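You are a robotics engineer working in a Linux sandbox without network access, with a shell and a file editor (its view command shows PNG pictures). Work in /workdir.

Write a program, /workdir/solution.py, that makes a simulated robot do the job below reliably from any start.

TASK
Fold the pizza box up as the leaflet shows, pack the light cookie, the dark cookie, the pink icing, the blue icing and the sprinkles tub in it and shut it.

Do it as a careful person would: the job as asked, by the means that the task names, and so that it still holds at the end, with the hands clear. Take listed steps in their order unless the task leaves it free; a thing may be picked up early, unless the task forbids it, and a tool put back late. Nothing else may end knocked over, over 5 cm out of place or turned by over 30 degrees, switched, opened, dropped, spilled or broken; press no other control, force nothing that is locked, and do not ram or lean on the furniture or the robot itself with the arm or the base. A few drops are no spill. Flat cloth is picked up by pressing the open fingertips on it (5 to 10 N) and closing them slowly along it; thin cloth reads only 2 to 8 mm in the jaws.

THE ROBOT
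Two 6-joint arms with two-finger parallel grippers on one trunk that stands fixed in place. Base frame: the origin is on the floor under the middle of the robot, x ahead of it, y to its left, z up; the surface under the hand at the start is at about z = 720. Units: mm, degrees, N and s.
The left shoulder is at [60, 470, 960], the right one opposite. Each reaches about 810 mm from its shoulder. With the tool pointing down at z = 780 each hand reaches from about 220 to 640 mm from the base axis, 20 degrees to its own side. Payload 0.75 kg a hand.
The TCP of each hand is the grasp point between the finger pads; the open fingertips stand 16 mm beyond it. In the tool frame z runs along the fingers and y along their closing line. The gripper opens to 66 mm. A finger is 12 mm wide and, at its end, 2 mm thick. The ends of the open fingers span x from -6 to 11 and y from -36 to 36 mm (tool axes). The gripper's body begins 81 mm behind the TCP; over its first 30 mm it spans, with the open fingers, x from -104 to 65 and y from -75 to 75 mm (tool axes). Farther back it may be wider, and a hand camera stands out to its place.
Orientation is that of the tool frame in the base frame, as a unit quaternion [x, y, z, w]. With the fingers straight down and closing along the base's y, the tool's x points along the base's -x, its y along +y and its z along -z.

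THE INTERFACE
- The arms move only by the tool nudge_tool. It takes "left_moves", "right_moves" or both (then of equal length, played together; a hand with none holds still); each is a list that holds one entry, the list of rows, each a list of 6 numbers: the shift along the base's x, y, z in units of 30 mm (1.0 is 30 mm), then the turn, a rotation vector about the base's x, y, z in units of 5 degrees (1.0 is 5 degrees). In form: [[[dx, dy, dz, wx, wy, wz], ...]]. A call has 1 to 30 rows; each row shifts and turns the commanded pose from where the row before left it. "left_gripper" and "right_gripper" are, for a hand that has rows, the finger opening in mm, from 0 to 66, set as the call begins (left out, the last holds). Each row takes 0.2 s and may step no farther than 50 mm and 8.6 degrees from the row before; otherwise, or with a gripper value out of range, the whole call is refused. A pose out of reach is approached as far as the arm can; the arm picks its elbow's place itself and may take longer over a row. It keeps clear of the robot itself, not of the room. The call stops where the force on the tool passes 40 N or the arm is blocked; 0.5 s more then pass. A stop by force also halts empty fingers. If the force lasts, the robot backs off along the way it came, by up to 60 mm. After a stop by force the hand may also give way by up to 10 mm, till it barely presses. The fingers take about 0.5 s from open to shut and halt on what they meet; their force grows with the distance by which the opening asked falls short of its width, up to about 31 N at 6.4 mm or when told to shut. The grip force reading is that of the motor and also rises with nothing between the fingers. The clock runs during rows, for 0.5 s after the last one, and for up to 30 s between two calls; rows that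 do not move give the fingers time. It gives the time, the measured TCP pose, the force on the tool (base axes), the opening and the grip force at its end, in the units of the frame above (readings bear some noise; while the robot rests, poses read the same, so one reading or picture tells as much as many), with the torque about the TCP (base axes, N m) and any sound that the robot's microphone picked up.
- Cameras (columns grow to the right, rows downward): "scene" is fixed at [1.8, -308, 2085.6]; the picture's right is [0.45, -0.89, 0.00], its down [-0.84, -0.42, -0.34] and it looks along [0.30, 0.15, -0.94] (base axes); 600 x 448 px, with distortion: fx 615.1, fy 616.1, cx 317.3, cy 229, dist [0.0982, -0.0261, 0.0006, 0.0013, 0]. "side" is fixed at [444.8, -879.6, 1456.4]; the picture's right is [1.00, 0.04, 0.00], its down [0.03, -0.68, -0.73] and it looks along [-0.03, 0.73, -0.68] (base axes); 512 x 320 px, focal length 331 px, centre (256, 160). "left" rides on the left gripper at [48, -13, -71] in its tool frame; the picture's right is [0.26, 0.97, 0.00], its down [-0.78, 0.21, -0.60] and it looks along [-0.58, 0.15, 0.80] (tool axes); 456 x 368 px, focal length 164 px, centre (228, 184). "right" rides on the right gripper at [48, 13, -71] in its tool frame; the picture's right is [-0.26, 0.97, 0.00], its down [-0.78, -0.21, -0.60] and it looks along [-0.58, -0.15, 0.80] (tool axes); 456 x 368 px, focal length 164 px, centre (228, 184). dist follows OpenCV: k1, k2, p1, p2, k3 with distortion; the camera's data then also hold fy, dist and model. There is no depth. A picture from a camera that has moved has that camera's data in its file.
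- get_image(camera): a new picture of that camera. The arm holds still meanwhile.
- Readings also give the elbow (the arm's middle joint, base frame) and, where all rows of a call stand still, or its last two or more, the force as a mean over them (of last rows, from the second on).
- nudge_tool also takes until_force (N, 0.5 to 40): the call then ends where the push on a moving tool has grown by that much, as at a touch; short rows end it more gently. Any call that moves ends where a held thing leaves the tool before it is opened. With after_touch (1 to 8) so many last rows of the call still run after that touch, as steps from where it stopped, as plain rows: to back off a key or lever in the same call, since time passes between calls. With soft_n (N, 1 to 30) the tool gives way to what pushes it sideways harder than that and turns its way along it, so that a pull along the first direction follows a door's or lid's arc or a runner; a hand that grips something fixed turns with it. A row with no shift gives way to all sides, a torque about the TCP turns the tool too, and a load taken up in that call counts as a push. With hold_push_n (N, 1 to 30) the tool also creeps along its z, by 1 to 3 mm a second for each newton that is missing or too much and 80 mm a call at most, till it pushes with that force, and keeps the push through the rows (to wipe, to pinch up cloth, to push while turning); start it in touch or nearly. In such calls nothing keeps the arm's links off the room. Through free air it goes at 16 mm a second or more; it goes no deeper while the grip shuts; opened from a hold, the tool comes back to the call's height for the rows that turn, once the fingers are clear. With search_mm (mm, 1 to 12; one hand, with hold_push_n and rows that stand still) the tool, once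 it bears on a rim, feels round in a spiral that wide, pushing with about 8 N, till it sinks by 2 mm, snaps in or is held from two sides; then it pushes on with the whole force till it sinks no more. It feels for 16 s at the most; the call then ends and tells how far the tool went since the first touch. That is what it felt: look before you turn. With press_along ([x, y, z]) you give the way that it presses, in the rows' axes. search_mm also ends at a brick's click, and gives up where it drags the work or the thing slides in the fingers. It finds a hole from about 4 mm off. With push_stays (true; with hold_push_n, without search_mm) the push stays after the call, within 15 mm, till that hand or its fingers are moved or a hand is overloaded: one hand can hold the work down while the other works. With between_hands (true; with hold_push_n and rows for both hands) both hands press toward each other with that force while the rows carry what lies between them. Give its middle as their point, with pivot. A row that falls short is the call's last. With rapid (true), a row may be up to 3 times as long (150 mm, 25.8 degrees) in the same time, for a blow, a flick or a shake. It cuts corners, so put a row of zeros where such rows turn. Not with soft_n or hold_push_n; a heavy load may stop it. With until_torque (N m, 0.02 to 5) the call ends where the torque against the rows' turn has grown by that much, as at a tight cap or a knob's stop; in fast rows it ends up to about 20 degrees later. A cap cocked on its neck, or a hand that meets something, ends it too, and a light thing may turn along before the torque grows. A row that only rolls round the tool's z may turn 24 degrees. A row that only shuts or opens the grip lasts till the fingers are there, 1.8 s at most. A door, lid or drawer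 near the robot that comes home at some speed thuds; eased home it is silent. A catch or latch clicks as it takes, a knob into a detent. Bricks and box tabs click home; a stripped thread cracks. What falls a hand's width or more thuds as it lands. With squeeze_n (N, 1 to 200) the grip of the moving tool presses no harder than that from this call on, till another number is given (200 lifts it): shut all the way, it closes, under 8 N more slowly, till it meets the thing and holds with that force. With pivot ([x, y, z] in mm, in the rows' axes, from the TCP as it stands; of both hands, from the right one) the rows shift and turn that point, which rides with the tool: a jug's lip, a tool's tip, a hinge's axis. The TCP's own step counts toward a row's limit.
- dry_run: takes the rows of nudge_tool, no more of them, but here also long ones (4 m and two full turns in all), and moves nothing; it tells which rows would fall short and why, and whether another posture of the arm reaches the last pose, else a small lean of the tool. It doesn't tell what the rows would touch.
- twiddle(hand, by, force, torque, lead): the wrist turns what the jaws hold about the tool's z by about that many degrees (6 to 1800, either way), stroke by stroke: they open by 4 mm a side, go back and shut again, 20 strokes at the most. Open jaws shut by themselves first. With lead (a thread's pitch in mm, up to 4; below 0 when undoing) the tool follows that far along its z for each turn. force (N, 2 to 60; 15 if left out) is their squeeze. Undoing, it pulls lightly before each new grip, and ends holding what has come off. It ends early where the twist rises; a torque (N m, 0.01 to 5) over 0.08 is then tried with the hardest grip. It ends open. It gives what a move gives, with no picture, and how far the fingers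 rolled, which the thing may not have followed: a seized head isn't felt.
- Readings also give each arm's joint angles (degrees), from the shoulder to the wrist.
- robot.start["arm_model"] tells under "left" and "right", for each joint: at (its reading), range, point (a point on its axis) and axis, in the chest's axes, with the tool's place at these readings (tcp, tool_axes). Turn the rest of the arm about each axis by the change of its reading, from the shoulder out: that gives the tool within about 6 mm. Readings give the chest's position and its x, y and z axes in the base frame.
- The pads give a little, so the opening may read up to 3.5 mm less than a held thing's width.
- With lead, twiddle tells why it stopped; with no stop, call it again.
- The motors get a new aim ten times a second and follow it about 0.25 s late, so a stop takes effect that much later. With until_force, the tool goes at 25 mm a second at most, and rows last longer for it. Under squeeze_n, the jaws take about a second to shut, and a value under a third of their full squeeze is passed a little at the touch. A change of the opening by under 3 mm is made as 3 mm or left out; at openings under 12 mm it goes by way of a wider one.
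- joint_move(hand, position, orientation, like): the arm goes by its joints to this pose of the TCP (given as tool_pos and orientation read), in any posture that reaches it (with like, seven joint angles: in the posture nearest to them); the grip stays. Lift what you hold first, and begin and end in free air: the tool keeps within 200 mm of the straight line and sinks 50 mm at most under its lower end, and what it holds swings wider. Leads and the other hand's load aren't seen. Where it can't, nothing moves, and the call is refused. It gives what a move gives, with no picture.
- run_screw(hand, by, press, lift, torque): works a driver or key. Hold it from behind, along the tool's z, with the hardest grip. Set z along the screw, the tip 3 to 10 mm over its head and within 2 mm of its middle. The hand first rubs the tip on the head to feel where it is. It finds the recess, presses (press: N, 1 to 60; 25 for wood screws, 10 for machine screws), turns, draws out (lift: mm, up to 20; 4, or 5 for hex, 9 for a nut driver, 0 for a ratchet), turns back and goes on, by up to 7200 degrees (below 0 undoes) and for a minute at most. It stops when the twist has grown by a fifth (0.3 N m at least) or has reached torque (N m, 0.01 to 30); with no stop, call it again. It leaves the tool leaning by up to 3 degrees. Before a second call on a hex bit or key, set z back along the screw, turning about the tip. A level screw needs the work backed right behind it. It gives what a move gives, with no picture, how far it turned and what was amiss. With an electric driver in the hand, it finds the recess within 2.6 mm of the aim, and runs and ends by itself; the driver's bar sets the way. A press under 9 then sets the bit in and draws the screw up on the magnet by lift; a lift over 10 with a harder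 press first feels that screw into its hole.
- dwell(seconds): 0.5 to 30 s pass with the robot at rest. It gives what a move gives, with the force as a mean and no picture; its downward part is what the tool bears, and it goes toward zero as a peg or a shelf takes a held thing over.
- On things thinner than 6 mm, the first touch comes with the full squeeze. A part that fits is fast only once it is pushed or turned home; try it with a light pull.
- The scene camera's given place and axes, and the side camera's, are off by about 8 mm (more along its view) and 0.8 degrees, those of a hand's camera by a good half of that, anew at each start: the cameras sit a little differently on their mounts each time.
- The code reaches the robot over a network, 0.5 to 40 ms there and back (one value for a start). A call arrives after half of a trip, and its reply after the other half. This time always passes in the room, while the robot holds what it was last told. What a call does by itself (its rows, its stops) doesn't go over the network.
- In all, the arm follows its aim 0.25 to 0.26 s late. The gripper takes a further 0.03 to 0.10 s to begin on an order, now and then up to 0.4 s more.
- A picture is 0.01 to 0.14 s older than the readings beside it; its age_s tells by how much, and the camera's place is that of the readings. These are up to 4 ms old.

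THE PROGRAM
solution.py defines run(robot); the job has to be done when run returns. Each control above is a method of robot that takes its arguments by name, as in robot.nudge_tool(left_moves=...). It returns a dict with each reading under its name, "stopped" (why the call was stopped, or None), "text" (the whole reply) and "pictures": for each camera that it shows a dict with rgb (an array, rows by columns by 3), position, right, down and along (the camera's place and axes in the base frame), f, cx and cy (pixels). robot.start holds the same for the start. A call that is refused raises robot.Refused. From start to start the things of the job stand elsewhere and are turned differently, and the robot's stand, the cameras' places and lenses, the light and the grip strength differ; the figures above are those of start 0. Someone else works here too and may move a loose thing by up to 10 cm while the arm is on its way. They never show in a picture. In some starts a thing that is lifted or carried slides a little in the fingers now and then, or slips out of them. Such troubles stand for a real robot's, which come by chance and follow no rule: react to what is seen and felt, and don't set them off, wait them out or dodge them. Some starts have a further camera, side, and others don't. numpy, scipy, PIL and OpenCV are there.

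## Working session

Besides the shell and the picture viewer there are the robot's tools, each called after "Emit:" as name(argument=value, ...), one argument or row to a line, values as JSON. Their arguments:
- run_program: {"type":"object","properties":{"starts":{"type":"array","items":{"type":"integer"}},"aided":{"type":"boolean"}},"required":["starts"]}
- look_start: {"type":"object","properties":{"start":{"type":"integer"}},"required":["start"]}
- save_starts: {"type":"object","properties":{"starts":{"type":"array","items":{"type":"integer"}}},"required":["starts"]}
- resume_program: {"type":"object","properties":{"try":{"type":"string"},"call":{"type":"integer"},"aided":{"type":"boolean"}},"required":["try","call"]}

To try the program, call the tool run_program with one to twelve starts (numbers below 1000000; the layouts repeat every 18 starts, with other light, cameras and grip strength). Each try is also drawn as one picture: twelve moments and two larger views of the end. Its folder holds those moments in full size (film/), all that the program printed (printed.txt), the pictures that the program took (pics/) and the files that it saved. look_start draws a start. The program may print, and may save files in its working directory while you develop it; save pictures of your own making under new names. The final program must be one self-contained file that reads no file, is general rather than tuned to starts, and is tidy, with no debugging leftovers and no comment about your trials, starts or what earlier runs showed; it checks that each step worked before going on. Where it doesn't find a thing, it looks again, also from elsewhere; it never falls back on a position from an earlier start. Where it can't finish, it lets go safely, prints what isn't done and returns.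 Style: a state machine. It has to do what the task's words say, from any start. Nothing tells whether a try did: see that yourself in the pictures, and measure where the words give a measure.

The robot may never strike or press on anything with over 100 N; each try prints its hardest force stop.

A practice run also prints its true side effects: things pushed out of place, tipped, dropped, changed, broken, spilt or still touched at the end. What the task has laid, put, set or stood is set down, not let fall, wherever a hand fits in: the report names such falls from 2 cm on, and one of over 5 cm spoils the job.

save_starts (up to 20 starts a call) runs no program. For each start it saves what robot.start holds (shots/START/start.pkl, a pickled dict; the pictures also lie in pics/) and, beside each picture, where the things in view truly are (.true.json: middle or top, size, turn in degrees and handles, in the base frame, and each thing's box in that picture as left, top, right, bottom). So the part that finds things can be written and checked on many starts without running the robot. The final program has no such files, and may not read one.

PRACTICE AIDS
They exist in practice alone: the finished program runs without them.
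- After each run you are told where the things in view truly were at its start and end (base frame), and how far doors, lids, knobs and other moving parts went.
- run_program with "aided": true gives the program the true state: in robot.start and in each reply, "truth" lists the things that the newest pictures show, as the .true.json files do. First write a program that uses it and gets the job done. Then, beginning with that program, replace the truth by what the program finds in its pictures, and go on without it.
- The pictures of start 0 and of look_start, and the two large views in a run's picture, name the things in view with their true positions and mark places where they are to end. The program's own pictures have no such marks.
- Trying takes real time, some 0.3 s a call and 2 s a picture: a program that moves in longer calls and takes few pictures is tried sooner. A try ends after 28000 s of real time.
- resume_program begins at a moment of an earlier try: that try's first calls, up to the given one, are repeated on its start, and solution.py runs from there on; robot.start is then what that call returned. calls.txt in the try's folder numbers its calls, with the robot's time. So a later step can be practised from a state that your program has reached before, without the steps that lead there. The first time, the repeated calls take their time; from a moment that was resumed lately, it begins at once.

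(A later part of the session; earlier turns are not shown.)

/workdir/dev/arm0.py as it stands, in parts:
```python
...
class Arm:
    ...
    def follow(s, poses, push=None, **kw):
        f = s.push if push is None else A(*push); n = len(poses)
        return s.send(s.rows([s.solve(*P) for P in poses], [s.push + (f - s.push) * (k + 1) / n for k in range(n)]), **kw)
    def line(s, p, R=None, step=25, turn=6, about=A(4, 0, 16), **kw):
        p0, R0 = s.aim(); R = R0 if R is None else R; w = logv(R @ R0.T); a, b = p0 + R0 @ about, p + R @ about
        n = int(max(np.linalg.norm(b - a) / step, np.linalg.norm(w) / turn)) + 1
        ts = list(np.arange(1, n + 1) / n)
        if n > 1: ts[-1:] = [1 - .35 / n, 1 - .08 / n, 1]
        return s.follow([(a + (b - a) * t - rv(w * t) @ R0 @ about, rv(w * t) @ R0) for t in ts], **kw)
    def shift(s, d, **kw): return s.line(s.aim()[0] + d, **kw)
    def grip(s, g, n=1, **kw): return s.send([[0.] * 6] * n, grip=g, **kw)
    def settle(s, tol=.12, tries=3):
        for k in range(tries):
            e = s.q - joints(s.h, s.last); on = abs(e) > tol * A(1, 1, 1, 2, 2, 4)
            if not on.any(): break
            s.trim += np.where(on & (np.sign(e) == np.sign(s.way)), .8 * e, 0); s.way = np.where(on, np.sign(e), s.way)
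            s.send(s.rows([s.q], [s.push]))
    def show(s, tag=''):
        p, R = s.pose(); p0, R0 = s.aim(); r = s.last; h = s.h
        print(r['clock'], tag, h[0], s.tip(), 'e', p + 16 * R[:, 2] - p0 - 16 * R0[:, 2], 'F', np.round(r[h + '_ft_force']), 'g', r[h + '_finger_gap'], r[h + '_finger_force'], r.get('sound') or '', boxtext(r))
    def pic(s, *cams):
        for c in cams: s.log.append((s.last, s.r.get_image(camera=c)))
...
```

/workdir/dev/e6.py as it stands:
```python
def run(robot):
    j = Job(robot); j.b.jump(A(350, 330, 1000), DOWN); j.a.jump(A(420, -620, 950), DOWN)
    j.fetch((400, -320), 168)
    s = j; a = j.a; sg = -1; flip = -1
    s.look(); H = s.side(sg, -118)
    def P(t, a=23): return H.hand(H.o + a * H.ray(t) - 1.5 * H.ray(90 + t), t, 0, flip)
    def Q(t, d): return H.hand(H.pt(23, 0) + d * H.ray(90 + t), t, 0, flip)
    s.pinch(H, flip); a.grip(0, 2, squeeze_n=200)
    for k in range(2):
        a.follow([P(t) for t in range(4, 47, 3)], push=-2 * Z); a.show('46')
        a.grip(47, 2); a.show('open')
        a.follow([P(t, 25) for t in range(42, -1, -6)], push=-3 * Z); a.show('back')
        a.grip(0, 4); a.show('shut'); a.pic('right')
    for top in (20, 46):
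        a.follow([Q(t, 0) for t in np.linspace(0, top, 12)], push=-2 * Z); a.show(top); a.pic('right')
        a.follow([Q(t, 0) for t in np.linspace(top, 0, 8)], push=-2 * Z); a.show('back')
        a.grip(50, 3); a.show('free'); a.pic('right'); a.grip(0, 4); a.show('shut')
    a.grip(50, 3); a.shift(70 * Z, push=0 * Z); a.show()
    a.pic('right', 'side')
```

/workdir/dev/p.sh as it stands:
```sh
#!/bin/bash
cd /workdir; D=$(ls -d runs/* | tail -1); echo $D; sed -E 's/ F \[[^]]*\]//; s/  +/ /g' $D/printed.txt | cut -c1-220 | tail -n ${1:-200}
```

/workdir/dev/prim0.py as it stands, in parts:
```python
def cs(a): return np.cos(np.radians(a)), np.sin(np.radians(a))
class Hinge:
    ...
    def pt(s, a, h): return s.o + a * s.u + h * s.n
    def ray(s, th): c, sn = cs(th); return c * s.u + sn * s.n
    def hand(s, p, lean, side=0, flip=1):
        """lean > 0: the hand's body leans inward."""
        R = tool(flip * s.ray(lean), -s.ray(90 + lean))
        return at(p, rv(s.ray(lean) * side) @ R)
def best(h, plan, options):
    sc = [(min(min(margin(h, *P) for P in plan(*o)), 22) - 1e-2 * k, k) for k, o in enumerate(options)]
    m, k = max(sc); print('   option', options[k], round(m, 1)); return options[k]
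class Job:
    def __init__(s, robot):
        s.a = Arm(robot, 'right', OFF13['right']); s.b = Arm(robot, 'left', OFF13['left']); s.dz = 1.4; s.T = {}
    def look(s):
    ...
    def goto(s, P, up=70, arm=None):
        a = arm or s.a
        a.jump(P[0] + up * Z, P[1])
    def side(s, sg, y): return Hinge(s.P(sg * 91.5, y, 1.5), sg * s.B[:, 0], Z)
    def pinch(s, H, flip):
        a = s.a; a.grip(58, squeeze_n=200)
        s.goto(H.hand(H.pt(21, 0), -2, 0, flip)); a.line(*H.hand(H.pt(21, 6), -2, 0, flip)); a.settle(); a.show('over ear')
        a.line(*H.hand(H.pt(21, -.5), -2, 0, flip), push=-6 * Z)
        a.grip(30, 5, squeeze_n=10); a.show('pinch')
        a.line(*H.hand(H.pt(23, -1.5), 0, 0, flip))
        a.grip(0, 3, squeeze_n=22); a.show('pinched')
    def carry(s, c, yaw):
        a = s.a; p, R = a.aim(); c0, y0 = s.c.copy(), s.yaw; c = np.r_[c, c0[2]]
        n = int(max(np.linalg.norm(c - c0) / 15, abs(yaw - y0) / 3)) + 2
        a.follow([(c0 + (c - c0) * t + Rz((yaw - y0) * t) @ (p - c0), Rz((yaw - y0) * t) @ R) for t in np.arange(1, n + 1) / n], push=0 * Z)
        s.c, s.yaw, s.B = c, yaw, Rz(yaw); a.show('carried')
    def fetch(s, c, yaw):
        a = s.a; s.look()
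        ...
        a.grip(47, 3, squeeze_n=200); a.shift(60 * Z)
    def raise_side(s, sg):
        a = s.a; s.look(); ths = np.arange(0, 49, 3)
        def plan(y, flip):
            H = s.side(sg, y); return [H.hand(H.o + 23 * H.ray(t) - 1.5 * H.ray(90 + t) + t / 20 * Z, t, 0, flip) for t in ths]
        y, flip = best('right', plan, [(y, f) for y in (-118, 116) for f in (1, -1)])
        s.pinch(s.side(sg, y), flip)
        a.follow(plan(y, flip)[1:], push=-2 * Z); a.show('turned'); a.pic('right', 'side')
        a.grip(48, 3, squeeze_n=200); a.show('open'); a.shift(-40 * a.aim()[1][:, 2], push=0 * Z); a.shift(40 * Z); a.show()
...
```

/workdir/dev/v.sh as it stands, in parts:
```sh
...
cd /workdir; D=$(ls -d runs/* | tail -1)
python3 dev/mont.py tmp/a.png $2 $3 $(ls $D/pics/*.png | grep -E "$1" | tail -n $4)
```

Emit:
run_program(
  starts=[13],
  aided=true,
)

```text
start 13: the program ran to its end; ended at 78 s after 55 calls; force stops 0; side effects: none; picture: runs/017_start13/film.png
truly, at the start (base frame, mm): pizza box middle [358.0, -161.0, 721.0], turned -180.0 degrees; light cookie middle [331.0, 256.0, 732.0], turned -92.0 degrees; pizza box inside top [358.0, -163.0, 723.0], turned -180.0 degrees; dark cookie middle [341.0, 179.0, 732.0], turned -72.0 degrees; pink icing middle [418.0, 253.0, 735.0], turned -92.0 degrees; blue icing middle [426.0, 176.0, 735.0], turned -92.0 degrees; sprinkles tub middle [500.0, 212.0, 735.0], turned -92.0 degrees; pizza box right front ear middle [242.0, -39.0, 721.0], turned to -0.0 degrees (shut 90.0, open 0.0); pizza box front wall middle [358.0, -40.0, 721.0], turned to -0.0 degrees (shut 90.0, open 0.0); pizza box wall top middle [358.0, -13.0, 721.0], turned to -0.0 degrees (shut 90.0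, open 0.0); pizza box inner wall middle [358.0, 14.0, 721.0], turned to 0.0 degrees (shut 90.0, open 0.0); pizza box right side middle [243.0, -162.0, 721.0], turned to 0.0 degrees (shut 90.0, open 0.0); teal party tray middle [412.0, 215.0, 725.0], turned -92.0 degrees; pizza box left front ear middle [473.0, -38.0, 721.0], turned to -0.0 degrees (shut 90.0, open 0.0); pizza box left side middle [474.0, -161.0, 721.0], turned to 0.0 degrees (shut 90.0, open 0.0); pizza box right back ear middle [243.0, -282.0, 721.0], turned to 0.0 degrees (shut 90.0, open 0.0)
truly, at the end (base frame, mm): pizza box middle [419.0, -323.0, 722.0], turned 166.0 degrees; light cookie middle [331.0, 256.0, 732.0], turned -92.0 degrees; pizza box inside top [419.0, -324.0, 723.0], turned 166.0 degrees; dark cookie middle [341.0, 179.0, 732.0], turned -72.0 degrees; pink icing middle [418.0, 253.0, 735.0], turned -92.0 degrees; blue icing middle [426.0, 176.0, 735.0], turned -92.0 degrees; sprinkles tub middle [500.0, 212.0, 735.0], turned -92.0 degrees; pizza box left front ear middle [561.0, -232.0, 722.0], turned to -0.0 degrees (shut 90.0, open 0.0); pizza box front wall middle [448.0, -206.0, 722.0], turned to 0.2 degrees (shut 90.0, open 0.0); pizza box wall top middle [455.0, -179.0, 722.0], turned to 0.2 degrees (shut 90.0, open 0.0); pizza box inner wall middle [462.0, -153.0, 722.0], turned to 0.0 degrees (shut 90.0, open 0.0); pizza box left side middle [531.0, -351.0, 722.0], turned to 0.3 degrees (shut 90.0, open 0.0); pizza box right front ear middle [337.0, -176.0, 722.0], turned to 0.2 degrees (shut 90.0, open 0.0); box leaflet middle [764.0, -90.0, 853.0], turned -90.0 degrees; pizza box left back ear middle [502.0, -467.0, 722.0], turned to 0.3 degrees (shut 90.0, open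 0.0); pizza box right side middle [307.0, -295.0, 722.0], turned to 0.2 degrees (shut 90.0, open 0.0)
truly, parts that move: pizza box right front ear turns from 90 (shut) to 0 (open) degrees: -0 at the start, -0 to 0.2 on the way, 0.2 at the end; pizza box front wall turns from 90 (shut) to 0 (open) degrees: -0 at the start, -0 to 0.2 on the way, 0.2 at the end; pizza box wall top turns from 90 (shut) to 0 (open) degrees: -0 at the start, -0 to 0.2 on the way, 0.2 at the end; pizza box inner wall turns from 90 (shut) to 0 (open) degrees: 0 at the start, 0 to 0 on the way, 0 at the end; pizza box right side turns from 90 (shut) to 0 (open) degrees: 0 at the start, 0 to 0.2 on the way, 0.2 at the end; pizza box left front ear turns from 90 (shut) to 0 (open) degrees: -0 at the start, -0.1 to -0 on the way, -0 at the end; pizza box left side turns from 90 (shut) to 0 (open) degrees: 0 at the start, 0 to 0.7 on the way, 0.3 at the end; pizza box right back ear turns from 90 (shut) to 0 (open) degrees: 0 at the start, 0 to 0 on the way, 0 at the end
] 167.7 | [402.0, -323.0, 722.0] 168.0 t0 
29.7 over ear r [ 537.6 -230.3  729.6] e [0.9 1.1 0.7] F [23. 12. -7.] g 58.6 0.1  | [402.0, -323.0, 722.0] 168.0 t0 
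36.7 pinch r [ 540.9 -232.1  725. ] e [ 4.1 -0.7  2.7] F [3. 1. 7.] g 37.4 9.4  | [400.0, -323.0, 722.0] 168.0 t0 ls=0.7
40.2 pinched r [ 538.4 -229.6  726. ] e [-0.3  2.3  4.6] F [11.  5. -6.] g 0.0 8.8  | [399.0, -323.0, 722.0] 168.0 t0 
44.7 46 r [ 530.5 -231.2  736.3] e [-2.4 -0.7 -2.1] F [5. 2. 3.] g 0.0 8.2  | [399.0, -323.0, 722.0] 168.0 t0 
46.0 open r [ 533.6 -233.   742. ] e [ 0.7 -2.4  3.5] F [ 3. -0.  7.] g 45.4 0.0  | [398.0, -323.0, 722.0] 168.0 t0 
48.2 back r [ 543.3 -232.5  725.9] e [ 2.6 -0.2  4.5] F [-16. -10.   7.] g 46.6 0.0  | [398.0, -323.0, 722.0] 168.0 t0 
49.7 shut r [ 541.5 -231.6  725.7] e [0.9 0.6 4.4] F [-10.  -4.   8.] g 0.0 23.3  | [403.0, -322.0, 722.0] 167.0 t0 
53.3 46 r [ 531.4 -231.4  737. ] e [-1.5 -0.9 -1.4] F [4. 2. 4.] g 0.0 23.4  | [402.0, -323.0, 722.0] 167.0 t0 
54.4 open r [ 533.5 -232.6  741.2] e [ 0.6 -2.   2.8] F [-0. -3.  8.] g 45.6 0.0  | [401.0, -323.0, 722.0] 168.0 t0 
56.5 back r [ 542.3 -232.4  724.6] e [ 1.6 -0.1  3.2] F [-19.  -8.   7.] g 46.3 0.1  | [401.0, -323.0, 722.0] 168.0 t0 
58.1 shut r [ 542.1 -232.5  724.3] e [ 1.5 -0.2  2.9] F [-12.  -6.   8.] g 41.3 33.0  | [402.0, -323.0, 722.0] 167.0 t0 
STOP stopped in row 10 (right hand): the held thing left the tool; the commanded pose is now the measured one
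60.9 20 r [ 538.9 -230.2  725.5] e [-0.  0. -0.] F [-4. -3.  1.] g 0.0 23.7  | [418.0, -323.0, 722.0] 166.0 t0 
63.1 back r [ 543.6 -229.1  734.7] e [ 4.9  2.7 11.9] F [-20.  -9.   4.] g 0.0 23.4  | [419.0, -323.0, 722.0] 166.0 t0 
64.6 free r [ 543.8 -229.3  734.7] e [ 5.1  2.5 11.9] F [-12.  -5.   4.] g 49.9 0.1  | [419.0, -323.0, 722.0] 166.0 t0 
66.2 shut r [ 543.9 -229.2  734.6] e [ 5.2  2.6 11.8] F [-10.  -4.   3.] g 0.0 16.8  | [419.0, -323.0, 722.0] 166.0 t0 
69.1 46 r [ 542.6 -228.9  733.5] e [ 3.9  2.9 10.7] F [4. 2. 4.] g 0.0 17.2  | [419.0, -323.0, 722.0] 166.0 t0 
71.6 back r [ 543.8 -229.6  734.3] e [ 5.2  2.2 11.5] F [-20. -10.   4.] g 0.0 17.0  | [419.0, -323.0, 722.0] 166.0 t0 
73.1 free r [ 544.  -229.4  733.9] e [ 5.4  2.4 11.1] F [-8. -2.  3.] g 49.9 0.1  | [419.0, -323.0, 722.0] 166.0 t0 
74.7 shut r [ 544.1 -229.3  733.9] e [ 5.5  2.5 11.1] F [-10.  -6.   2.] g 0.0 23.9  | [419.0, -323.0, 722.0] 166.0 t0 
77.7  r [ 545.8 -227.1  806.4] e [ 7.2  4.7 13.6] F [-2. -0. -8.] g 49.9 0.1  | [419.0, -323.0, 722.0] 166.0 t0
```

```bash
cd /workdir; python3 - <<'EOF'
s=open('dev/prim0.py').read()
i=s.index('    def pinch('); k=s.index('    def carry(')
s=s[:i]+'''    def pinch(s, H, flip):
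        a = s.a; a.grip(60, squeeze_n=200)
        s.goto(H.hand(H.pt(21, 0), -8, 0, flip))
        for tr in range(3):
            def P(t, h, x=42.5): return H.hand(H.pt(x, h) - 21.5 * H.ray(t), t, 0, flip)
            a.line(*P(-8, 5), push=0 * Z); a.settle()
            a.line(*P(-8, -1), push=-5 * Z); a.show('down')
            a.grip(43, 3); a.show('43')
            a.follow([P(t, -1.5) for t in (-6, -4, -3, -2, -1, 0, 0)], push=-7 * Z); a.show('rocked')
            a.grip(0, 3, squeeze_n=22); a.show('pinched')
            if a.last['right_finger_gap'] > 40: return
            a.grip(60, 2, squeeze_n=200)
'''+s[k:]
open('dev/prim0.py','w').write(s)
EOF
cat dev/arm0.py dev/dbg.py dev/prim0.py dev/e6.py > solution.py
```

```text
(no output)
```

Emit:
run_program(
  starts=[13],
  aided=true,
)

```text
start 13: the program ran to its end; ended at 96 s after 73 calls; force stops 0; side effects: none; picture: runs/018_start13/film.png
truly, at the start (base frame, mm): pizza box middle [358.0, -161.0, 721.0], turned -180.0 degrees; light cookie middle [331.0, 256.0, 732.0], turned -92.0 degrees; pizza box inside top [358.0, -163.0, 723.0], turned -180.0 degrees; dark cookie middle [341.0, 179.0, 732.0], turned -72.0 degrees; pink icing middle [418.0, 253.0, 735.0], turned -92.0 degrees; blue icing middle [426.0, 176.0, 735.0], turned -92.0 degrees; sprinkles tub middle [500.0, 212.0, 735.0], turned -92.0 degrees; pizza box right front ear middle [242.0, -39.0, 721.0], turned to -0.0 degrees (shut 90.0, open 0.0); pizza box front wall middle [358.0, -40.0, 721.0], turned to -0.0 degrees (shut 90.0, open 0.0); pizza box wall top middle [358.0, -13.0, 721.0], turned to -0.0 degrees (shut 90.0, open 0.0); pizza box inner wall middle [358.0, 14.0, 721.0], turned to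 0.0 degrees (shut 90.0, open 0.0); pizza box right side middle [243.0, -162.0, 721.0], turned to 0.0 degrees (shut 90.0, open 0.0); teal party tray middle [412.0, 215.0, 725.0], turned -92.0 degrees; pizza box left front ear middle [473.0, -38.0, 721.0], turned to -0.0 degrees (shut 90.0, open 0.0); pizza box left side middle [474.0, -161.0, 721.0], turned to 0.0 degrees (shut 90.0, open 0.0); pizza box right back ear middle [243.0, -282.0, 721.0], turned to 0.0 degrees (shut 90.0, open 0.0)
truly, at the end (base frame, mm): pizza box middle [382.0, -322.0, 722.0], turned 170.0 degrees; light cookie middle [331.0, 256.0, 732.0], turned -92.0 degrees; pizza box inside top [382.0, -323.0, 723.0], turned 170.0 degrees; dark cookie middle [341.0, 179.0, 732.0], turned -72.0 degrees; pink icing middle [418.0, 253.0, 735.0], turned -92.0 degrees; blue icing middle [426.0, 176.0, 735.0], turned -92.0 degrees; sprinkles tub middle [500.0, 212.0, 735.0], turned -92.0 degrees; pizza box left front ear middle [517.0, -221.0, 722.0], turned to 0.0 degrees (shut 90.0, open 0.0); pizza box left side middle [496.0, -342.0, 722.0], turned to -0.0 degrees (shut 90.0, open 0.0); pizza box front wall middle [403.0, -203.0, 722.0], turned to 0.0 degrees (shut 90.0, open 0.0); pizza box wall top middle [408.0, -176.0, 722.0], turned to 0.0 degrees (shut 90.0, open 0.0); pizza box inner wall middle [412.0, -149.0, 722.0], turned to 0.0 degrees (shut 90.0, open 0.0); pizza box left back ear middle [475.0, -460.0, 722.0], turned to 0.3 degrees (shut 90.0, open 0.0); box leaflet middle [764.0, -90.0, 853.0], turned -90.0 degrees; pizza box right front ear middle [290.0, -181.0, 722.0], turned to 0.0 degrees (shut 90.0, open 0.0); pizza box back wall middle [361.0, -441.0, 722.0], turned to -0.0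 degrees (shut 90.0, open 0.0)
truly, parts that move: pizza box right front ear turns from 90 (shut) to 0 (open) degrees: -0 at the start, -0 to 0.1 on the way, 0 at the end; pizza box front wall turns from 90 (shut) to 0 (open) degrees: -0 at the start, -0 to 0.1 on the way, 0 at the end; pizza box wall top turns from 90 (shut) to 0 (open) degrees: -0 at the start, -0 to -0 on the way, 0 at the end; pizza box inner wall turns from 90 (shut) to 0 (open) degrees: 0 at the start, 0 to 0 on the way, 0 at the end; pizza box right side turns from 90 (shut) to 0 (open) degrees: 0 at the start, 0 to 0 on the way, -0 at the end; pizza box left front ear turns from 90 (shut) to 0 (open) degrees: -0 at the start, -0 to 0.1 on the way, 0 at the end; pizza box left side turns from 90 (shut) to 0 (open) degrees: 0 at the start, -0.1 to 0.2 on the way, -0 at the end; pizza box right back ear turns from 90 (shut) to 0 (open) degrees: 0 at the start, 0 to 0 on the way, 0 at the end
F [18. 10. -4.] g 0.0 0.1  | [399.0, -320.0, 722.0] 168.0 t0 
50.9 down r [ 535.  -231.5  727.4] e [ 0.  -1.1  2.5] F [-19. -10.  12.] g 58.8 0.1  | [396.0, -321.0, 722.0] 168.0 t0 
52.4 43 r [ 537.9 -231.3  726. ] e [ 3.  -0.8  1.1] F [-6. -3.  8.] g 42.7 0.1  | [396.0, -321.0, 722.0] 168.0 t0 
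54.4 rocked r [ 535.5 -231.2  725.6] e [ 0.7 -0.8  4.2] F [20.  9. -2.] g 43.0 0.0  | [395.0, -321.0, 722.0] 168.0 t0 
56.7 pinched r [ 534.4 -230.   725.8] e [-0.3  0.3  4.4] F [11.  6. -4.] g 0.0 1.3  | [397.0, -320.0, 722.0] 168.0 t0 
62.9 46 r [ 529.  -231.1  735.8] e [-1.9 -1.5 -2.6] F [4. 2. 4.] g 0.0 26.5  | [397.0, -320.0, 722.0] 168.0 t0 
64.0 open r [ 532.4 -231.4  742.4] e [ 1.5 -1.8  4. ] F [4. 1. 9.] g 45.6 0.0  | [397.0, -320.0, 722.0] 168.0 t0 
66.2 back r [ 540.8 -231.   726. ] e [2.2 0.3 4.6] F [-17.  -8.   8.] g 46.3 0.1  | [396.0, -320.0, 722.0] 168.0 t0 
67.7 shut r [ 539.5 -230.4  725.5] e [0.8 0.8 4.1] F [-16.  -8.   9.] g 0.0 25.7  | [400.0, -319.0, 722.0] 168.0 t0 
71.3 46 r [ 529.7 -231.   736.8] e [-1.2 -1.5 -1.6] F [4. 2. 3.] g 0.0 26.5  | [399.0, -320.0, 722.0] 168.0 t0 
72.6 open r [ 531.7 -230.7  741.9] e [ 0.8 -1.1  3.5] F [-1. -4.  9.] g 45.6 0.1  | [399.0, -320.0, 722.0] 168.0 t0 
74.8 back r [ 539.8 -229.8  725.9] e [1.1 1.5 4.5] F [-17.  -9.   8.] g 46.6 0.0  | [398.0, -320.0, 722.0] 168.0 t0 
76.3 shut r [ 540.1 -230.3  725.6] e [1.4 1.  4.2] F [-4. -2. 10.] g 0.0 23.8  | [398.0, -320.0, 722.0] 168.0 t0 
79.3 20 r [ 536.6 -230.8  725.7] e [-0.1 -0.   2.8] F [16.  9. -6.] g 0.0 23.1  | [397.0, -320.0, 722.0] 168.0 t0 
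81.4 back r [ 537.1 -229.   725.7] e [0.3 1.8 2.9] F [-19.  -9.   8.] g 0.0 24.2  | [397.0, -320.0, 722.0] 168.0 t0 
82.8 free r [ 538.3 -230.   725.6] e [1.6 0.8 2.7] F [-11.  -5.   8.] g 50.2 0.0  | [391.0, -321.0, 722.0] 169.0 t0 
84.5 shut r [ 538.4 -229.9  725.6] e [1.7 0.9 2.7] F [-10.  -6.   7.] g 0.0 25.6  | [389.0, -321.0, 722.0] 169.0 t0 
87.5 46 r [ 536.7 -232.1  725.1] e [ 0.  -1.3  2.2] F [5. 3. 6.] g 0.0 25.2  | [389.0, -321.0, 722.0] 169.0 t0 
89.8 back r [ 537.4 -229.9  726. ] e [0.7 0.9 3.1] F [-18.  -9.   6.] g 0.0 24.5  | [390.0, -321.0, 722.0] 169.0 t0 
91.2 free r [ 537.8 -231.2  725.9] e [ 1.1 -0.4  3. ] F [-9. -5.  5.] g 50.4 0.0  | [382.0, -322.0, 722.0] 170.0 t0 
92.9 shut r [ 537.6 -231.   725.9] e [ 0.9 -0.2  3. ] F [-11.  -5.   6.] g 0.0 25.3  | [384.0, -321.0, 722.0] 170.0 t0 
95.8  r [ 537.2 -231.4  794.1] e [ 0.5 -0.6  1.3] F [-3. -2. -9.] g 50.2 0.0  | [382.0, -322.0, 722.0] 170.0 t0
```

```bash
cd /workdir; bash dev/p.sh | head -20
```

```text
runs/018_start13
LOOK [ 358. -161.3 721.4] 180.6 | [358.0, -161.0, 721.0] -180.0 t0 
 option (-1, 1) 22.0
9.2 down r [ 472. -275.3 727. ] e [0.1 0.8 2.1] g 59.3 0.1 | [358.0, -161.0, 721.0] -180.0 t0 
10.5 43 r [ 473.6 -274.8 725.9] e [1.7 1.3 1. ] g 42.7 0.1 | [356.0, -161.0, 722.0] -180.0 t0 
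12.4 rocked r [ 472.1 -275.8 722.7] e [0.4 0.3 1.3] g 43.2 0.1 | [356.0, -161.0, 722.0] -180.0 t0 
13.7 pinched r [ 471.9 -275.9 722.9] e [0.2 0.2 1.5] g 41.5 19.0 | [356.0, -161.0, 721.0] -180.0 t0 
17.4 carried r [ 490. -457.2 725.3] e [ 4.1 -0.4 2.9] g 41.5 19.1 | [401.0, -322.0, 723.0] 168.0 t0 
LOOK [ 399.7 -321.7 721.4] 167.7 | [400.0, -322.0, 722.0] 168.0 t0 
28.4 down r [ 536.7 -230.9 727.1] e [ 1.8 -0.5 2.2] g 59.0 0.1 | [400.0, -322.0, 722.0] 168.0 t0 
29.8 43 r [ 537.8 -231.2 726. ] e [ 2.9 -0.8 1.1] g 42.5 0.2 | [398.0, -322.0, 722.0] 168.0 t0 
31.7 rocked r [ 537. -231. 725.5] e [ 2.3 -0.6 4.1] g 43.2 0.0 | [398.0, -322.0, 722.0] 168.0 t0 
34.0 pinched r [ 536.9 -229.4 726.3] e [2.2 1. 4.9] g 0.0 0.9 | [400.0, -321.0, 722.0] 168.0 t0 
39.4 down r [ 534.1 -231.3 727.6] e [-0.8 -0.9 2.7] g 59.3 0.1 | [400.0, -321.0, 722.0] 168.0 t0 
40.8 43 r [ 536.1 -230.9 726.2] e [ 1.2 -0.5 1.3] g 43.0 0.1 | [397.0, -321.0, 722.0] 168.0 t0 
42.7 rocked r [ 535. -230.8 725.5] e [ 0.2 -0.4 4. ] g 43.4 1.2 | [397.0, -321.0, 722.0] 168.0 t0 
45.2 pinched r [ 533.9 -229.3 725.6] e [-0.8 1.1 4.2] g 0.0 0.1 | [399.0, -320.0, 722.0] 168.0 t0 
50.9 down r [ 535. -231.5 727.4] e [ 0. -1.1 2.5] g 58.8 0.1 | [396.0, -321.0, 722.0] 168.0 t0 
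52.4 43 r [ 537.9 -231.3 726. ] e [ 3. -0.8 1.1] g 42.7 0.1 | [396.0, -321.0, 722.0] 168.0 t0 
54.4 rocked r [ 535.5 -231.2 725.6] e [ 0.7 -0.8 4.2] g 43.0 0.0 | [395.0, -321.0, 722.0] 168.0 t0 
```

```bash
cd /workdir; cat > dev/c.sh <<'EOF'
#!/bin/bash
# usage: c.sh run t0 t1
awk -v a=$2 -v b=$3 '$2>=a && $2<=b {printf "%s:%s:%s ", $1, $2, substr($4,1,3)}' /workdir/runs/$1*/calls.txt; echo
EOF
bash dev/c.sh 018 17 29
cat > dev/e7.py <<'EOF'
def run(robot):
    j = Job(robot); s = j; a = j.a; flip = -1; s.dz = 2.8
    for side in (0, 10, -10):
        s.look(); H = s.side(-1, -118)
        a.grip(56, squeeze_n=200)
        def P(t, h): return H.hand(H.pt(21, h), t, side, flip)
        s.goto(P(-2, 0)); a.line(*P(-2, 6)); a.settle()
        a.line(*P(-2, 0), push=-7 * Z); a.show('down'); a.pic('right')
        a.grip(36, 5, squeeze_n=6); a.show('pinch'); a.pic('right')
        a.grip(47, 3, squeeze_n=200); a.shift(60 * Z, push=0 * Z); a.show('up')
EOF
cat dev/arm0.py dev/dbg.py dev/prim0.py dev/e7.py > solution.py
```

```text
13:17.4:nud 14:18.7:nud 15:20.3:nud 16:20.3:get 17:20.3:get 18:21.3:nud 19:24.0:joi 20:25.5:nud 21:26.3:nud 22:27.0:nud 23:27.7:nud 24:28.4:nud 
```

Emit:
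resume_program(
  try="018_start13",
  call=15,
  aided=true,
)

```text
start 13: the program ran to its end; ended at 66 s after 42 calls; force stops 0; side effects: none; picture: runs/019_start13/film.png
truly, at the start (base frame, mm): pizza box middle [358.0, -161.0, 721.0], turned -180.0 degrees; light cookie middle [331.0, 256.0, 732.0], turned -92.0 degrees; pizza box inside top [358.0, -163.0, 723.0], turned -180.0 degrees; dark cookie middle [341.0, 179.0, 732.0], turned -72.0 degrees; pink icing middle [418.0, 253.0, 735.0], turned -92.0 degrees; blue icing middle [426.0, 176.0, 735.0], turned -92.0 degrees; sprinkles tub middle [500.0, 212.0, 735.0], turned -92.0 degrees; pizza box right front ear middle [242.0, -39.0, 721.0], turned to -0.0 degrees (shut 90.0, open 0.0); pizza box front wall middle [358.0, -40.0, 721.0], turned to -0.0 degrees (shut 90.0, open 0.0); pizza box wall top middle [358.0, -13.0, 721.0], turned to -0.0 degrees (shut 90.0, open 0.0); pizza box inner wall middle [358.0, 14.0, 721.0], turned to 0.0 degrees (shut 90.0, open 0.0); pizza box right side middle [243.0, -162.0, 721.0], turned to 0.0 degrees (shut 90.0, open 0.0); teal party tray middle [412.0, 215.0, 725.0], turned -92.0 degrees; pizza box left front ear middle [473.0, -38.0, 721.0], turned to -0.0 degrees (shut 90.0, open 0.0); pizza box left side middle [474.0, -161.0, 721.0], turned to 0.0 degrees (shut 90.0, open 0.0); pizza box right back ear middle [243.0, -282.0, 721.0], turned to 0.0 degrees (shut 90.0, open 0.0)
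truly, at the end (base frame, mm): pizza box middle [392.0, -320.0, 722.0], turned 169.0 degrees; light cookie middle [331.0, 256.0, 732.0], turned -92.0 degrees; pizza box inside top [392.0, -322.0, 723.0], turned 169.0 degrees; dark cookie middle [341.0, 179.0, 732.0], turned -72.0 degrees; pink icing middle [418.0, 253.0, 735.0], turned -92.0 degrees; blue icing middle [426.0, 176.0, 735.0], turned -92.0 degrees; sprinkles tub middle [500.0, 212.0, 735.0], turned -92.0 degrees; pizza box left front ear middle [530.0, -222.0, 722.0], turned to 1.1 degrees (shut 90.0, open 0.0); pizza box front wall middle [416.0, -202.0, 722.0], turned to -0.0 degrees (shut 90.0, open 0.0); pizza box wall top middle [421.0, -175.0, 722.0], turned to 0.1 degrees (shut 90.0, open 0.0); pizza box left side middle [506.0, -343.0, 722.0], turned to 0.8 degrees (shut 90.0, open 0.0); pizza box inner wall middle [426.0, -148.0, 722.0], turned to 0.0 degrees (shut 90.0, open 0.0); pizza box right front ear middle [303.0, -177.0, 722.0], turned to 0.1 degrees (shut 90.0, open 0.0); pizza box left back ear middle [482.0, -460.0, 722.0], turned to 1.2 degrees (shut 90.0, open 0.0); box leaflet middle [764.0, -90.0, 853.0], turned -90.0 degrees; pizza box right side middle [279.0, -298.0, 722.0], turned to 0.0 degrees (shut 90.0, open 0.0)
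truly, parts that move: pizza box right front ear turns from 90 (shut) to 0 (open) degrees: -0 at the start, -0 to 0.1 on the way, 0.1 at the end; pizza box front wall turns from 90 (shut) to 0 (open) degrees: -0 at the start, -0 to -0 on the way, -0 at the end; pizza box wall top turns from 90 (shut) to 0 (open) degrees: -0 at the start, -0 to 0.1 on the way, 0.1 at the end; pizza box inner wall turns from 90 (shut) to 0 (open) degrees: 0 at the start, 0 to 0 on the way, 0 at the end; pizza box right side turns from 90 (shut) to 0 (open) degrees: 0 at the start, 0 to 0 on the way, 0 at the end; pizza box left front ear turns from 90 (shut) to 0 (open) degrees: -0 at the start, -0 to 1.1 on the way, 1.1 at the end; pizza box left side turns from 90 (shut) to 0 (open) degrees: 0 at the start, 0 to 0.8 on the way, 0.8 at the end; pizza box right back ear turns from 90 (shut) to 0 (open) degrees: 0 at the start, 0 to 0 on the way, 0 at the end
restored /workdir/runs/018_start13/state.pkl 20.3
LOOK [ 399.7 -321.7  722.8] 167.7 | [400.0, -322.0, 722.0] 168.0 t0 
28.4 down r [ 535.4 -232.   724.8] e [ 0.6 -1.6  0.4] F [-19.  -9.  10.] g 55.7 1.1  | [401.0, -321.0, 722.0] 168.0 t0 
34.8 pinch r [ 538.2 -231.8  724.8] e [ 3.5 -1.4  0.5] F [-3. -2.  9.] g 46.3 4.3  | [401.0, -321.0, 722.0] 168.0 t0 lfe=0.7
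37.5 up r [ 536.8 -231.4  786.6] e [ 2.  -1.   2.3] F [-4. -2. -8.] g 48.0 0.0  | [399.0, -321.0, 722.0] 168.0 t0 lfe=0.6
LOOK [ 398.6 -321.3  722.8] 167.7 | [399.0, -321.0, 722.0] 168.0 t0 lfe=0.6
44.0 down r [ 534.2 -229.7  725.4] e [0.5 0.2 1.1] F [-18.  -9.  12.] g 56.4 1.3  | [399.0, -321.0, 722.0] 168.0 t0 lfe=0.6
47.4 pinch r [ 537.4 -228.8  724.5] e [3.8 1.1 0.2] F [-5. -4.  8.] g 41.8 7.8  | [399.0, -321.0, 722.0] 168.0 t0 
50.1 up r [ 537.9 -227.6  786.4] e [4.3 2.3 2.1] F [ 3.  1. -8.] g 46.8 0.0  | [396.0, -321.0, 722.0] 168.0 t0 lfe=0.7 lbe=1.2
LOOK [ 396.3 -320.9  722.8] 168.1 | [396.0, -321.0, 722.0] 168.0 t0 lfe=0.7 lbe=1.2
56.7 down r [ 529.8 -227.5  725. ] e [-0.9  1.1  0.7] F [-15.  -9.  10.] g 56.2 1.0  | [396.0, -321.0, 722.0] 168.0 t0 lfe=0.7 lbe=1.2
63.0 pinch r [ 533.6 -227.4  725.6] e [2.9 1.2 1.3] F [ 9.  4. 10.] g 46.6 5.3  | [397.0, -320.0, 722.0] 168.0 t0 lfe=0.8 ls=0.7 lbe=1.2
66.2 up r [ 530.  -226.2  785.6] e [-0.7  2.4  1.4] F [-1. -1. -9.] g 48.0 0.0  | [392.0, -320.0, 722.0] 169.0 t0 lfe=1.1 ls=0.8 lbe=1.2
```

```bash
cd /workdir; cat > dev/z.py <<'EOF'
import cv2,glob,numpy as np,sys,re
# usage: z.py regex n cols x0 x1 y0 y1 scale [run]
rx,n,cols,x0,x1,y0,y1,sc=sys.argv[1],*map(int,sys.argv[2:8]),float(sys.argv[8])
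D=sorted(glob.glob('/workdir/runs/'+(sys.argv[9] if len(sys.argv)>9 else '')+'*'))[-1]
fs=[f for f in sorted(glob.glob(D+'/pics/*.png')) if re.search(rx,f.split('/')[-1])][-n:]
ims=[]
for f in fs:
    im=cv2.resize(cv2.imread(f)[y0:y1,x0:x1],(int((x1-x0)*sc),int((y1-y0)*sc)),interpolation=cv2.INTER_CUBIC); cv2.putText(im,f.split('/')[-1][:-4],(3,14),0,.5,(0,255,255),1); ims.append(im)
while len(ims)%cols: ims.append(ims[0]*0)
cv2.imwrite('/workdir/tmp/a.png',np.vstack([np.hstack(ims[i:i+cols]) for i in range(0,len(ims),cols)]))
EOF
python3 dev/z.py right 6 2 150 330 80 200 3
```

```text
(no output)
```

View /workdir/tmp/a.png

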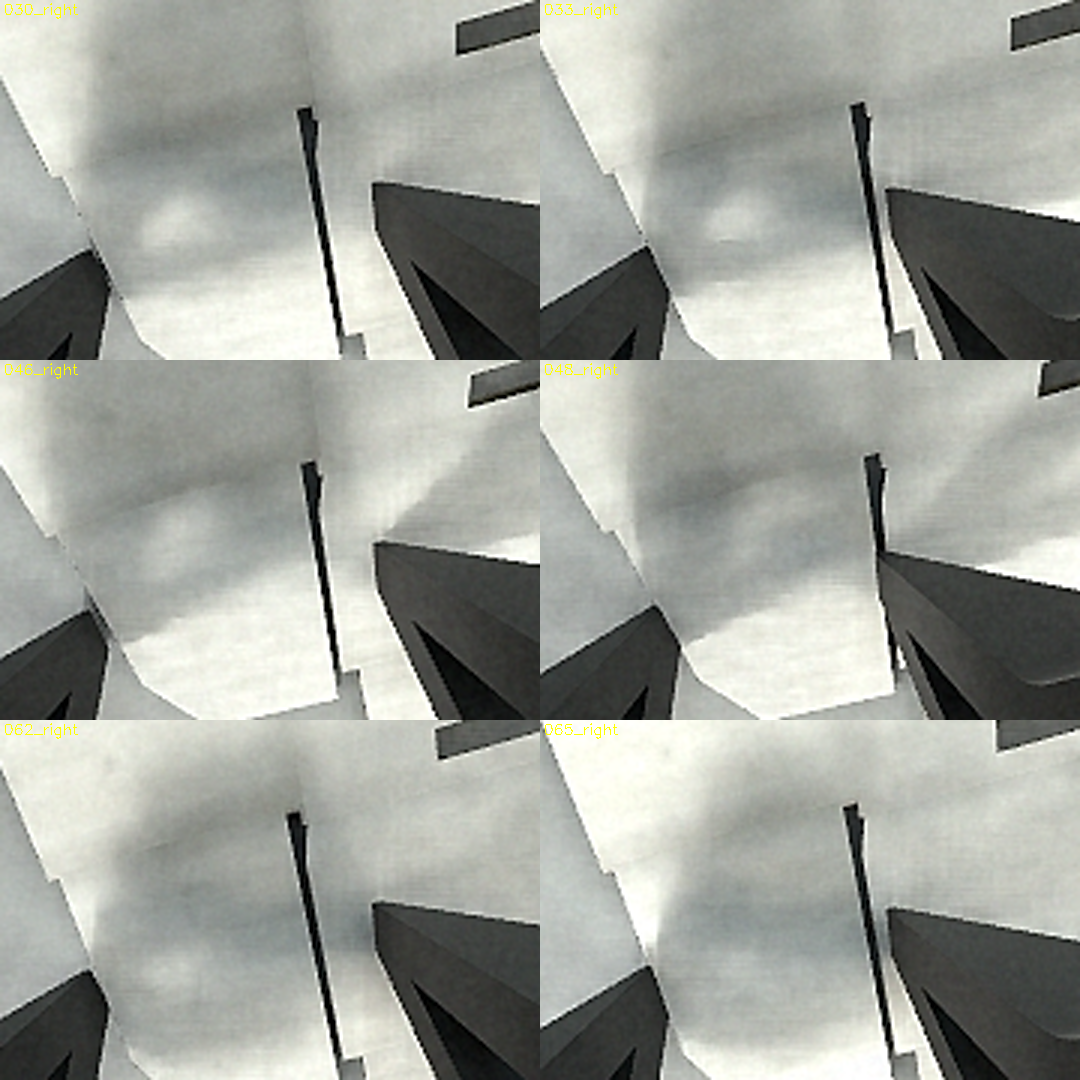

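```bash
cd /workdir; python3 - <<'EOF'
s=open('dev/prim0.py').read()
i=s.index('    def pinch('); k=s.index('    def carry(')
s=s[:i]+'''    def pinch(s, H, flip, side=10):
        a = s.a; a.grip(56, squeeze_n=200)
        def P(t, h, x=21): return H.hand(H.pt(x, h), t, side, flip)
        s.goto(P(-2, 0))
        for t in (-2, -1, -3):
            a.line(*P(t, 6), push=0 * Z); a.settle()
            a.line(*P(t, 0), push=-7 * Z)
            a.grip(34, 5, squeeze_n=12); a.show('pinch')
            if 40 < a.last['right_finger_gap'] < 44: break
            a.grip(56, 2, squeeze_n=200)
        a.line(*P(0, -1.5, 23)); a.grip(0, 3, squeeze_n=200); a.show('pinched')
'''+s[k:]
s=s.replace('s.dz = 1.4','s.dz = 2.8')
open('dev/prim0.py','w').write(s)
EOF
cat > dev/e6.py <<'EOF'
def run(robot):
    j = Job(robot); s = j; a = j.a; sg = -1; flip = -1; side = 10
    s.look(); H = s.side(sg, -118)
    def P(t, a=23): return H.hand(H.o + a * H.ray(t) - 1.0 * H.ray(90 + t), t, side, flip)
    def Q(t, d): return H.hand(H.pt(23, 1) + d * H.ray(90 + t), t, side, flip)
    s.pinch(H, flip)
    for k in range(2):
        a.follow([P(t) for t in range(4, 47, 3)], push=-2 * Z); a.show('46')
        if a.last['stopped']: return
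        a.grip(47, 2); a.show('open')
        a.follow([P(t, 25) for t in range(42, -1, -6)], push=-3 * Z); a.show('back')
        a.grip(0, 4); a.show('shut'); a.pic('right')
    for top in (20, 46):
        a.follow([Q(t, 0) for t in np.linspace(0, top, 12)], push=-2 * Z); a.show(top); a.pic('right')
        a.follow([Q(t, 0) for t in np.linspace(top, 0, 8)], push=-2 * Z); a.show('back')
        a.grip(50, 3); a.show('free'); a.pic('right'); a.grip(0, 4); a.show('shut')
    a.grip(50, 3); a.shift(70 * Z, push=0 * Z); a.show()
    a.pic('right', 'side')
EOF
cat dev/arm0.py dev/dbg.py dev/prim0.py dev/e6.py > solution.py
```

```text
(no output)
```

Emit:
resume_program(
  try="018_start13",
  call=15,
  aided=true,
)

```text
start 13: the program ran to its end; ended at 70 s after 37 calls; force stops 0; side effects: none; picture: runs/020_start13/film.png
truly, at the start (base frame, mm): pizza box middle [358.0, -161.0, 721.0], turned -180.0 degrees; light cookie middle [331.0, 256.0, 732.0], turned -92.0 degrees; pizza box inside top [358.0, -163.0, 723.0], turned -180.0 degrees; dark cookie middle [341.0, 179.0, 732.0], turned -72.0 degrees; pink icing middle [418.0, 253.0, 735.0], turned -92.0 degrees; blue icing middle [426.0, 176.0, 735.0], turned -92.0 degrees; sprinkles tub middle [500.0, 212.0, 735.0], turned -92.0 degrees; pizza box right front ear middle [242.0, -39.0, 721.0], turned to -0.0 degrees (shut 90.0, open 0.0); pizza box front wall middle [358.0, -40.0, 721.0], turned to -0.0 degrees (shut 90.0, open 0.0); pizza box wall top middle [358.0, -13.0, 721.0], turned to -0.0 degrees (shut 90.0, open 0.0); pizza box inner wall middle [358.0, 14.0, 721.0], turned to 0.0 degrees (shut 90.0, open 0.0); pizza box right side middle [243.0, -162.0, 721.0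], turned to 0.0 degrees (shut 90.0, open 0.0); teal party tray middle [412.0, 215.0, 725.0], turned -92.0 degrees; pizza box left front ear middle [473.0, -38.0, 721.0], turned to -0.0 degrees (shut 90.0, open 0.0); pizza box left side middle [474.0, -161.0, 721.0], turned to 0.0 degrees (shut 90.0, open 0.0); pizza box right back ear middle [243.0, -282.0, 721.0], turned to 0.0 degrees (shut 90.0, open 0.0)
truly, at the end (base frame, mm): pizza box middle [423.0, -337.0, 722.0], turned 173.0 degrees; light cookie middle [331.0, 256.0, 732.0], turned -92.0 degrees; pizza box inside top [423.0, -339.0, 723.0], turned 173.0 degrees; dark cookie middle [341.0, 179.0, 732.0], turned -72.0 degrees; pink icing middle [418.0, 253.0, 735.0], turned -92.0 degrees; blue icing middle [426.0, 176.0, 735.0], turned -92.0 degrees; sprinkles tub middle [500.0, 212.0, 735.0], turned -92.0 degrees; pizza box left front ear middle [540.0, -228.0, 743.0], turned to -4.4 degrees (shut 90.0, open 0.0); pizza box left side middle [523.0, -350.0, 744.0], turned to 66.8 degrees (shut 90.0, open 0.0); pizza box front wall middle [438.0, -217.0, 722.0], turned to 0.0 degrees (shut 90.0, open 0.0); pizza box wall top middle [441.0, -190.0, 722.0], turned to 1.1 degrees (shut 90.0, open 0.0); pizza box inner wall middle [445.0, -164.0, 722.0], turned to 1.0 degrees (shut 90.0, open 0.0); pizza box right front ear middle [324.0, -202.0, 722.0], turned to 0.9 degrees (shut 90.0, open 0.0); pizza box left back ear middle [509.0, -469.0, 744.0], turned to 0.3 degrees (shut 90.0, open 0.0); box leaflet middle [764.0, -90.0, 853.0], turned -90.0 degrees; pizza box right side middle [308.0, -323.0, 722.0], turned to 0.1 degrees (shut 90.0, open 0.0)
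truly, parts that move: pizza box right front ear turns from 90 (shut) to 0 (open) degrees: -0 at the start, -0 to 12.7 on the way, 0.9 at the end; pizza box front wall turns from 90 (shut) to 0 (open) degrees: -0 at the start, -0 to 13.4 on the way, 0 at the end; pizza box wall top turns from 90 (shut) to 0 (open) degrees: -0 at the start, -0 to 1.4 on the way, 1.1 at the end; pizza box inner wall turns from 90 (shut) to 0 (open) degrees: 0 at the start, 0 to 1 on the way, 1 at the end; pizza box right side turns from 90 (shut) to 0 (open) degrees: 0 at the start, 0 to 0.2 on the way, 0.1 at the end; pizza box left front ear turns from 90 (shut) to 0 (open) degrees: -0 at the start, -17.1 to 4.6 on the way, -4.4 at the end; pizza box left side turns from 90 (shut) to 0 (open) degrees: 0 at the start, 0 to 131.5 on the way, 66.8 at the end; pizza box right back ear turns from 90 (shut) to 0 (open) degrees: 0 at the start, 0 to 0 on the way, 0 at the end
 g 41.3 31.8  | [399.0, -322.0, 722.0] 168.0 t0 ls=0.8
37.3 46 r [ 531.8 -230.3  740. ] e [ 1.3 -0.9 -0.1] F [4. 2. 7.] g 41.0 30.8  | [401.0, -319.0, 722.0] 167.0 t0 lfe=-2.0 ls=46.5
38.4 open r [ 532.7 -230.1  742.3] e [ 2.2 -0.6  2.1] F [0. 0. 9.] g 46.6 0.1  | [400.0, -319.0, 722.0] 167.0 t0 lfe=4.6 ls=18.4
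40.6 back r [ 541.  -231.   725.5] e [2.3 0.2 2.3] F [-16.  -7.   7.] g 46.8 0.0  | [399.0, -321.0, 722.0] 167.0 t0 lfe=-1.0 ls=16.9
42.1 shut r [ 541.  -230.8  725.3] e [2.3 0.4 2. ] F [-12.  -5.   7.] g 40.1 32.8  | [401.0, -320.0, 722.0] 167.0 t0 lfe=-1.1 ls=16.9
45.7 46 r [ 529.9 -230.5  740.2] e [-0.7 -1.   0. ] F [4. 0. 8.] g 39.8 33.0  | [400.0, -320.0, 722.0] 167.0 t0 lfe=-2.5 ls=64.0
46.6 open r [ 531.3 -230.9  742.2] e [ 0.8 -1.4  2. ] F [ 2. -1.  8.] g 46.1 0.1  | [399.0, -320.0, 722.0] 167.0 t0 lfe=1.2 ls=28.3
48.8 back r [ 541.4 -230.2  726.7] e [2.8 1.  3.5] F [-15.  -6.   7.] g 46.6 0.0  | [399.0, -320.0, 722.0] 166.0 t0 lfe=-1.4 ls=28.2
50.5 shut r [ 543.4 -227.2  734.7] e [ 4.8  4.  11.5] F [-10.  -4.  17.] g 22.1 33.0  | [408.0, -327.0, 722.0] 170.0 t0 lfe=-3.6 ls=42.3
53.5 20 r [ 543.2 -220.5  748. ] e [ 6.4 10.3 22.8] F [ 5.  4. 12.] g 2.6 33.1  | [452.0, -345.0, 736.0] -179.0 t8 lfe=-14.1 fw=8.4 ls=103.6 rfe=7.9
55.7 back r [ 549.3 -220.8  748.6] e [12.5 10.  23.5] F [-10.  -4.  16.] g 1.9 33.1  | [453.0, -346.0, 730.0] -179.0 t5 lfe=-12.2 fw=5.2 ls=90.8 rfe=4.9
57.2 free r [ 541.1 -229.   728. ] e [4.4 1.8 2.7] F [6. 2. 4.] g 49.9 0.2  | [446.0, -350.0, 722.0] -179.0 t0 lfe=1.4 fw=0.8 ls=52.4 rfe=1.2
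58.8 shut r [ 539.8 -229.   728.2] e [3.1 1.9 2.9] F [-9. -3.  7.] g 1.9 32.8  | [445.0, -350.0, 727.0] -178.0 t3 lfe=-13.9 fw=3.3 ls=87.3 rfe=3.1 bw=-2.7
61.7 46 r [ 537.3 -231.4  726.9] e [ 0.7 -0.6  1.7] F [2. 0. 8.] g 1.9 33.3  | [439.0, -342.0, 744.0] 177.0 t13 lfe=-17.1 fw=13.4 ls=131.5 rfe=12.7 bw=-3.3
64.0 back r [ 541.8 -231.2  729.4] e [ 5.1 -0.4  4.2] F [-15.  -7.   8.] g 1.9 33.1  | [431.0, -337.0, 726.0] 171.0 t3 lfe=-3.8 fw=2.6 wt=1.4 iw=1.0 ls=89.9 rfe=2.5 bw=-2.9
65.5 free r [ 540.6 -231.8  726.8] e [ 3.9 -1.   1.6] F [-6. -3.  6.] g 49.7 0.0  | [427.0, -338.0, 722.0] 172.0 t0 lfe=-3.8 wt=1.2 iw=1.0 ls=66.8 rfe=1.1
67.3 shut r [ 539.5 -230.6  727. ] e [2.8 0.2 1.7] F [-15.  -7.   6.] g 1.9 30.2  | [429.0, -337.0, 722.0] 172.0 t0 lfe=-4.3 wt=1.1 iw=1.0 ls=88.7 rfe=1.0
70.3  r [ 540.2 -232.2  797.2] e [ 3.5 -1.4  1.9] F [ 1.  0. -7.] g 50.4 0.2  | [423.0, -337.0, 722.0] 173.0 t0 lfe=-4.4 ls=66.8 wt=1.1 iw=1.0 rfe=0.9
```

```bash
cd /workdir; python3 - <<'EOF'
s=open('dev/prim0.py').read()
i=s.index('    def raise_side(')
s=s[:i]+'''    def raise_side(s, sg, y=-118):
        a = s.a; s.look(); H = s.side(sg, y)
        def P(t, side, flip, a=23): return H.hand(H.o + a * H.ray(t) - 1.0 * H.ray(90 + t), t, side, flip)
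        side, flip = best('right', lambda b, f: [P(t, b, f) for t in range(0, 47, 3)], [(b, f) for b in (10, -10) for f in (1, -1)])
        s.pinch(H, flip, side)
        for k in range(2):
            if k: a.grip(0, 4)
            a.follow([P(t, side, flip) for t in range(4, 47, 3)], push=-2 * Z); a.show('46')
            if a.last['stopped']: return
            a.grip(47, 2)
            a.follow([P(t, side, flip, 25) for t in range(42, -1, -6)], push=-3 * Z); a.show('back')
        a.shift(70 * Z, push=0 * Z); a.show('up')
    def stand_side(s, sg, over, l0=-12):
        a = s.a; s.look(); H = s.side(sg, 0); tip0 = H.pt(24, 12)
        O = tip0 - (tip0 - H.o) @ Z / cs(l0)[0] * H.ray(90 + l0); d = np.linalg.norm(tip0 - O)
        def plan(side, flip): return [H.hand(O + d * H.ray(90 + t), t, side, flip) for t in np.linspace(l0, over, 14)]
        side, flip = best('right', plan, [(b, f) for b in (0, 12, -12, 22, -22) for f in (1, -1)])
        Ps = plan(side, flip); a.grip(60, squeeze_n=200)
        s.goto(Ps[0]); a.line(*Ps[0]); a.show('astride')
        a.grip(0, 5); a.show('shut')
        a.follow(Ps[1:], push=-4 * Z); a.show('over'); a.pic('right', 'side')
        for g in (6, 14, 0): a.grip(g, 3); a.show(g)
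        a.follow(Ps[::-1][:-1], push=0 * Z); a.show('back')
        a.grip(30, 3); a.shift(80 * Z); a.show('up')
'''
open('dev/prim0.py','w').write(s)
EOF
cat > dev/e6.py <<'EOF'
def run(robot):
    s = Job(robot); a = s.a
    s.raise_side(-1); s.stand_side(-1, 50); s.raise_side(1); s.stand_side(1, 50); s.look()
EOF
cat dev/arm0.py dev/dbg.py dev/prim0.py dev/e6.py > solution.py
```

```text
(no output)
```

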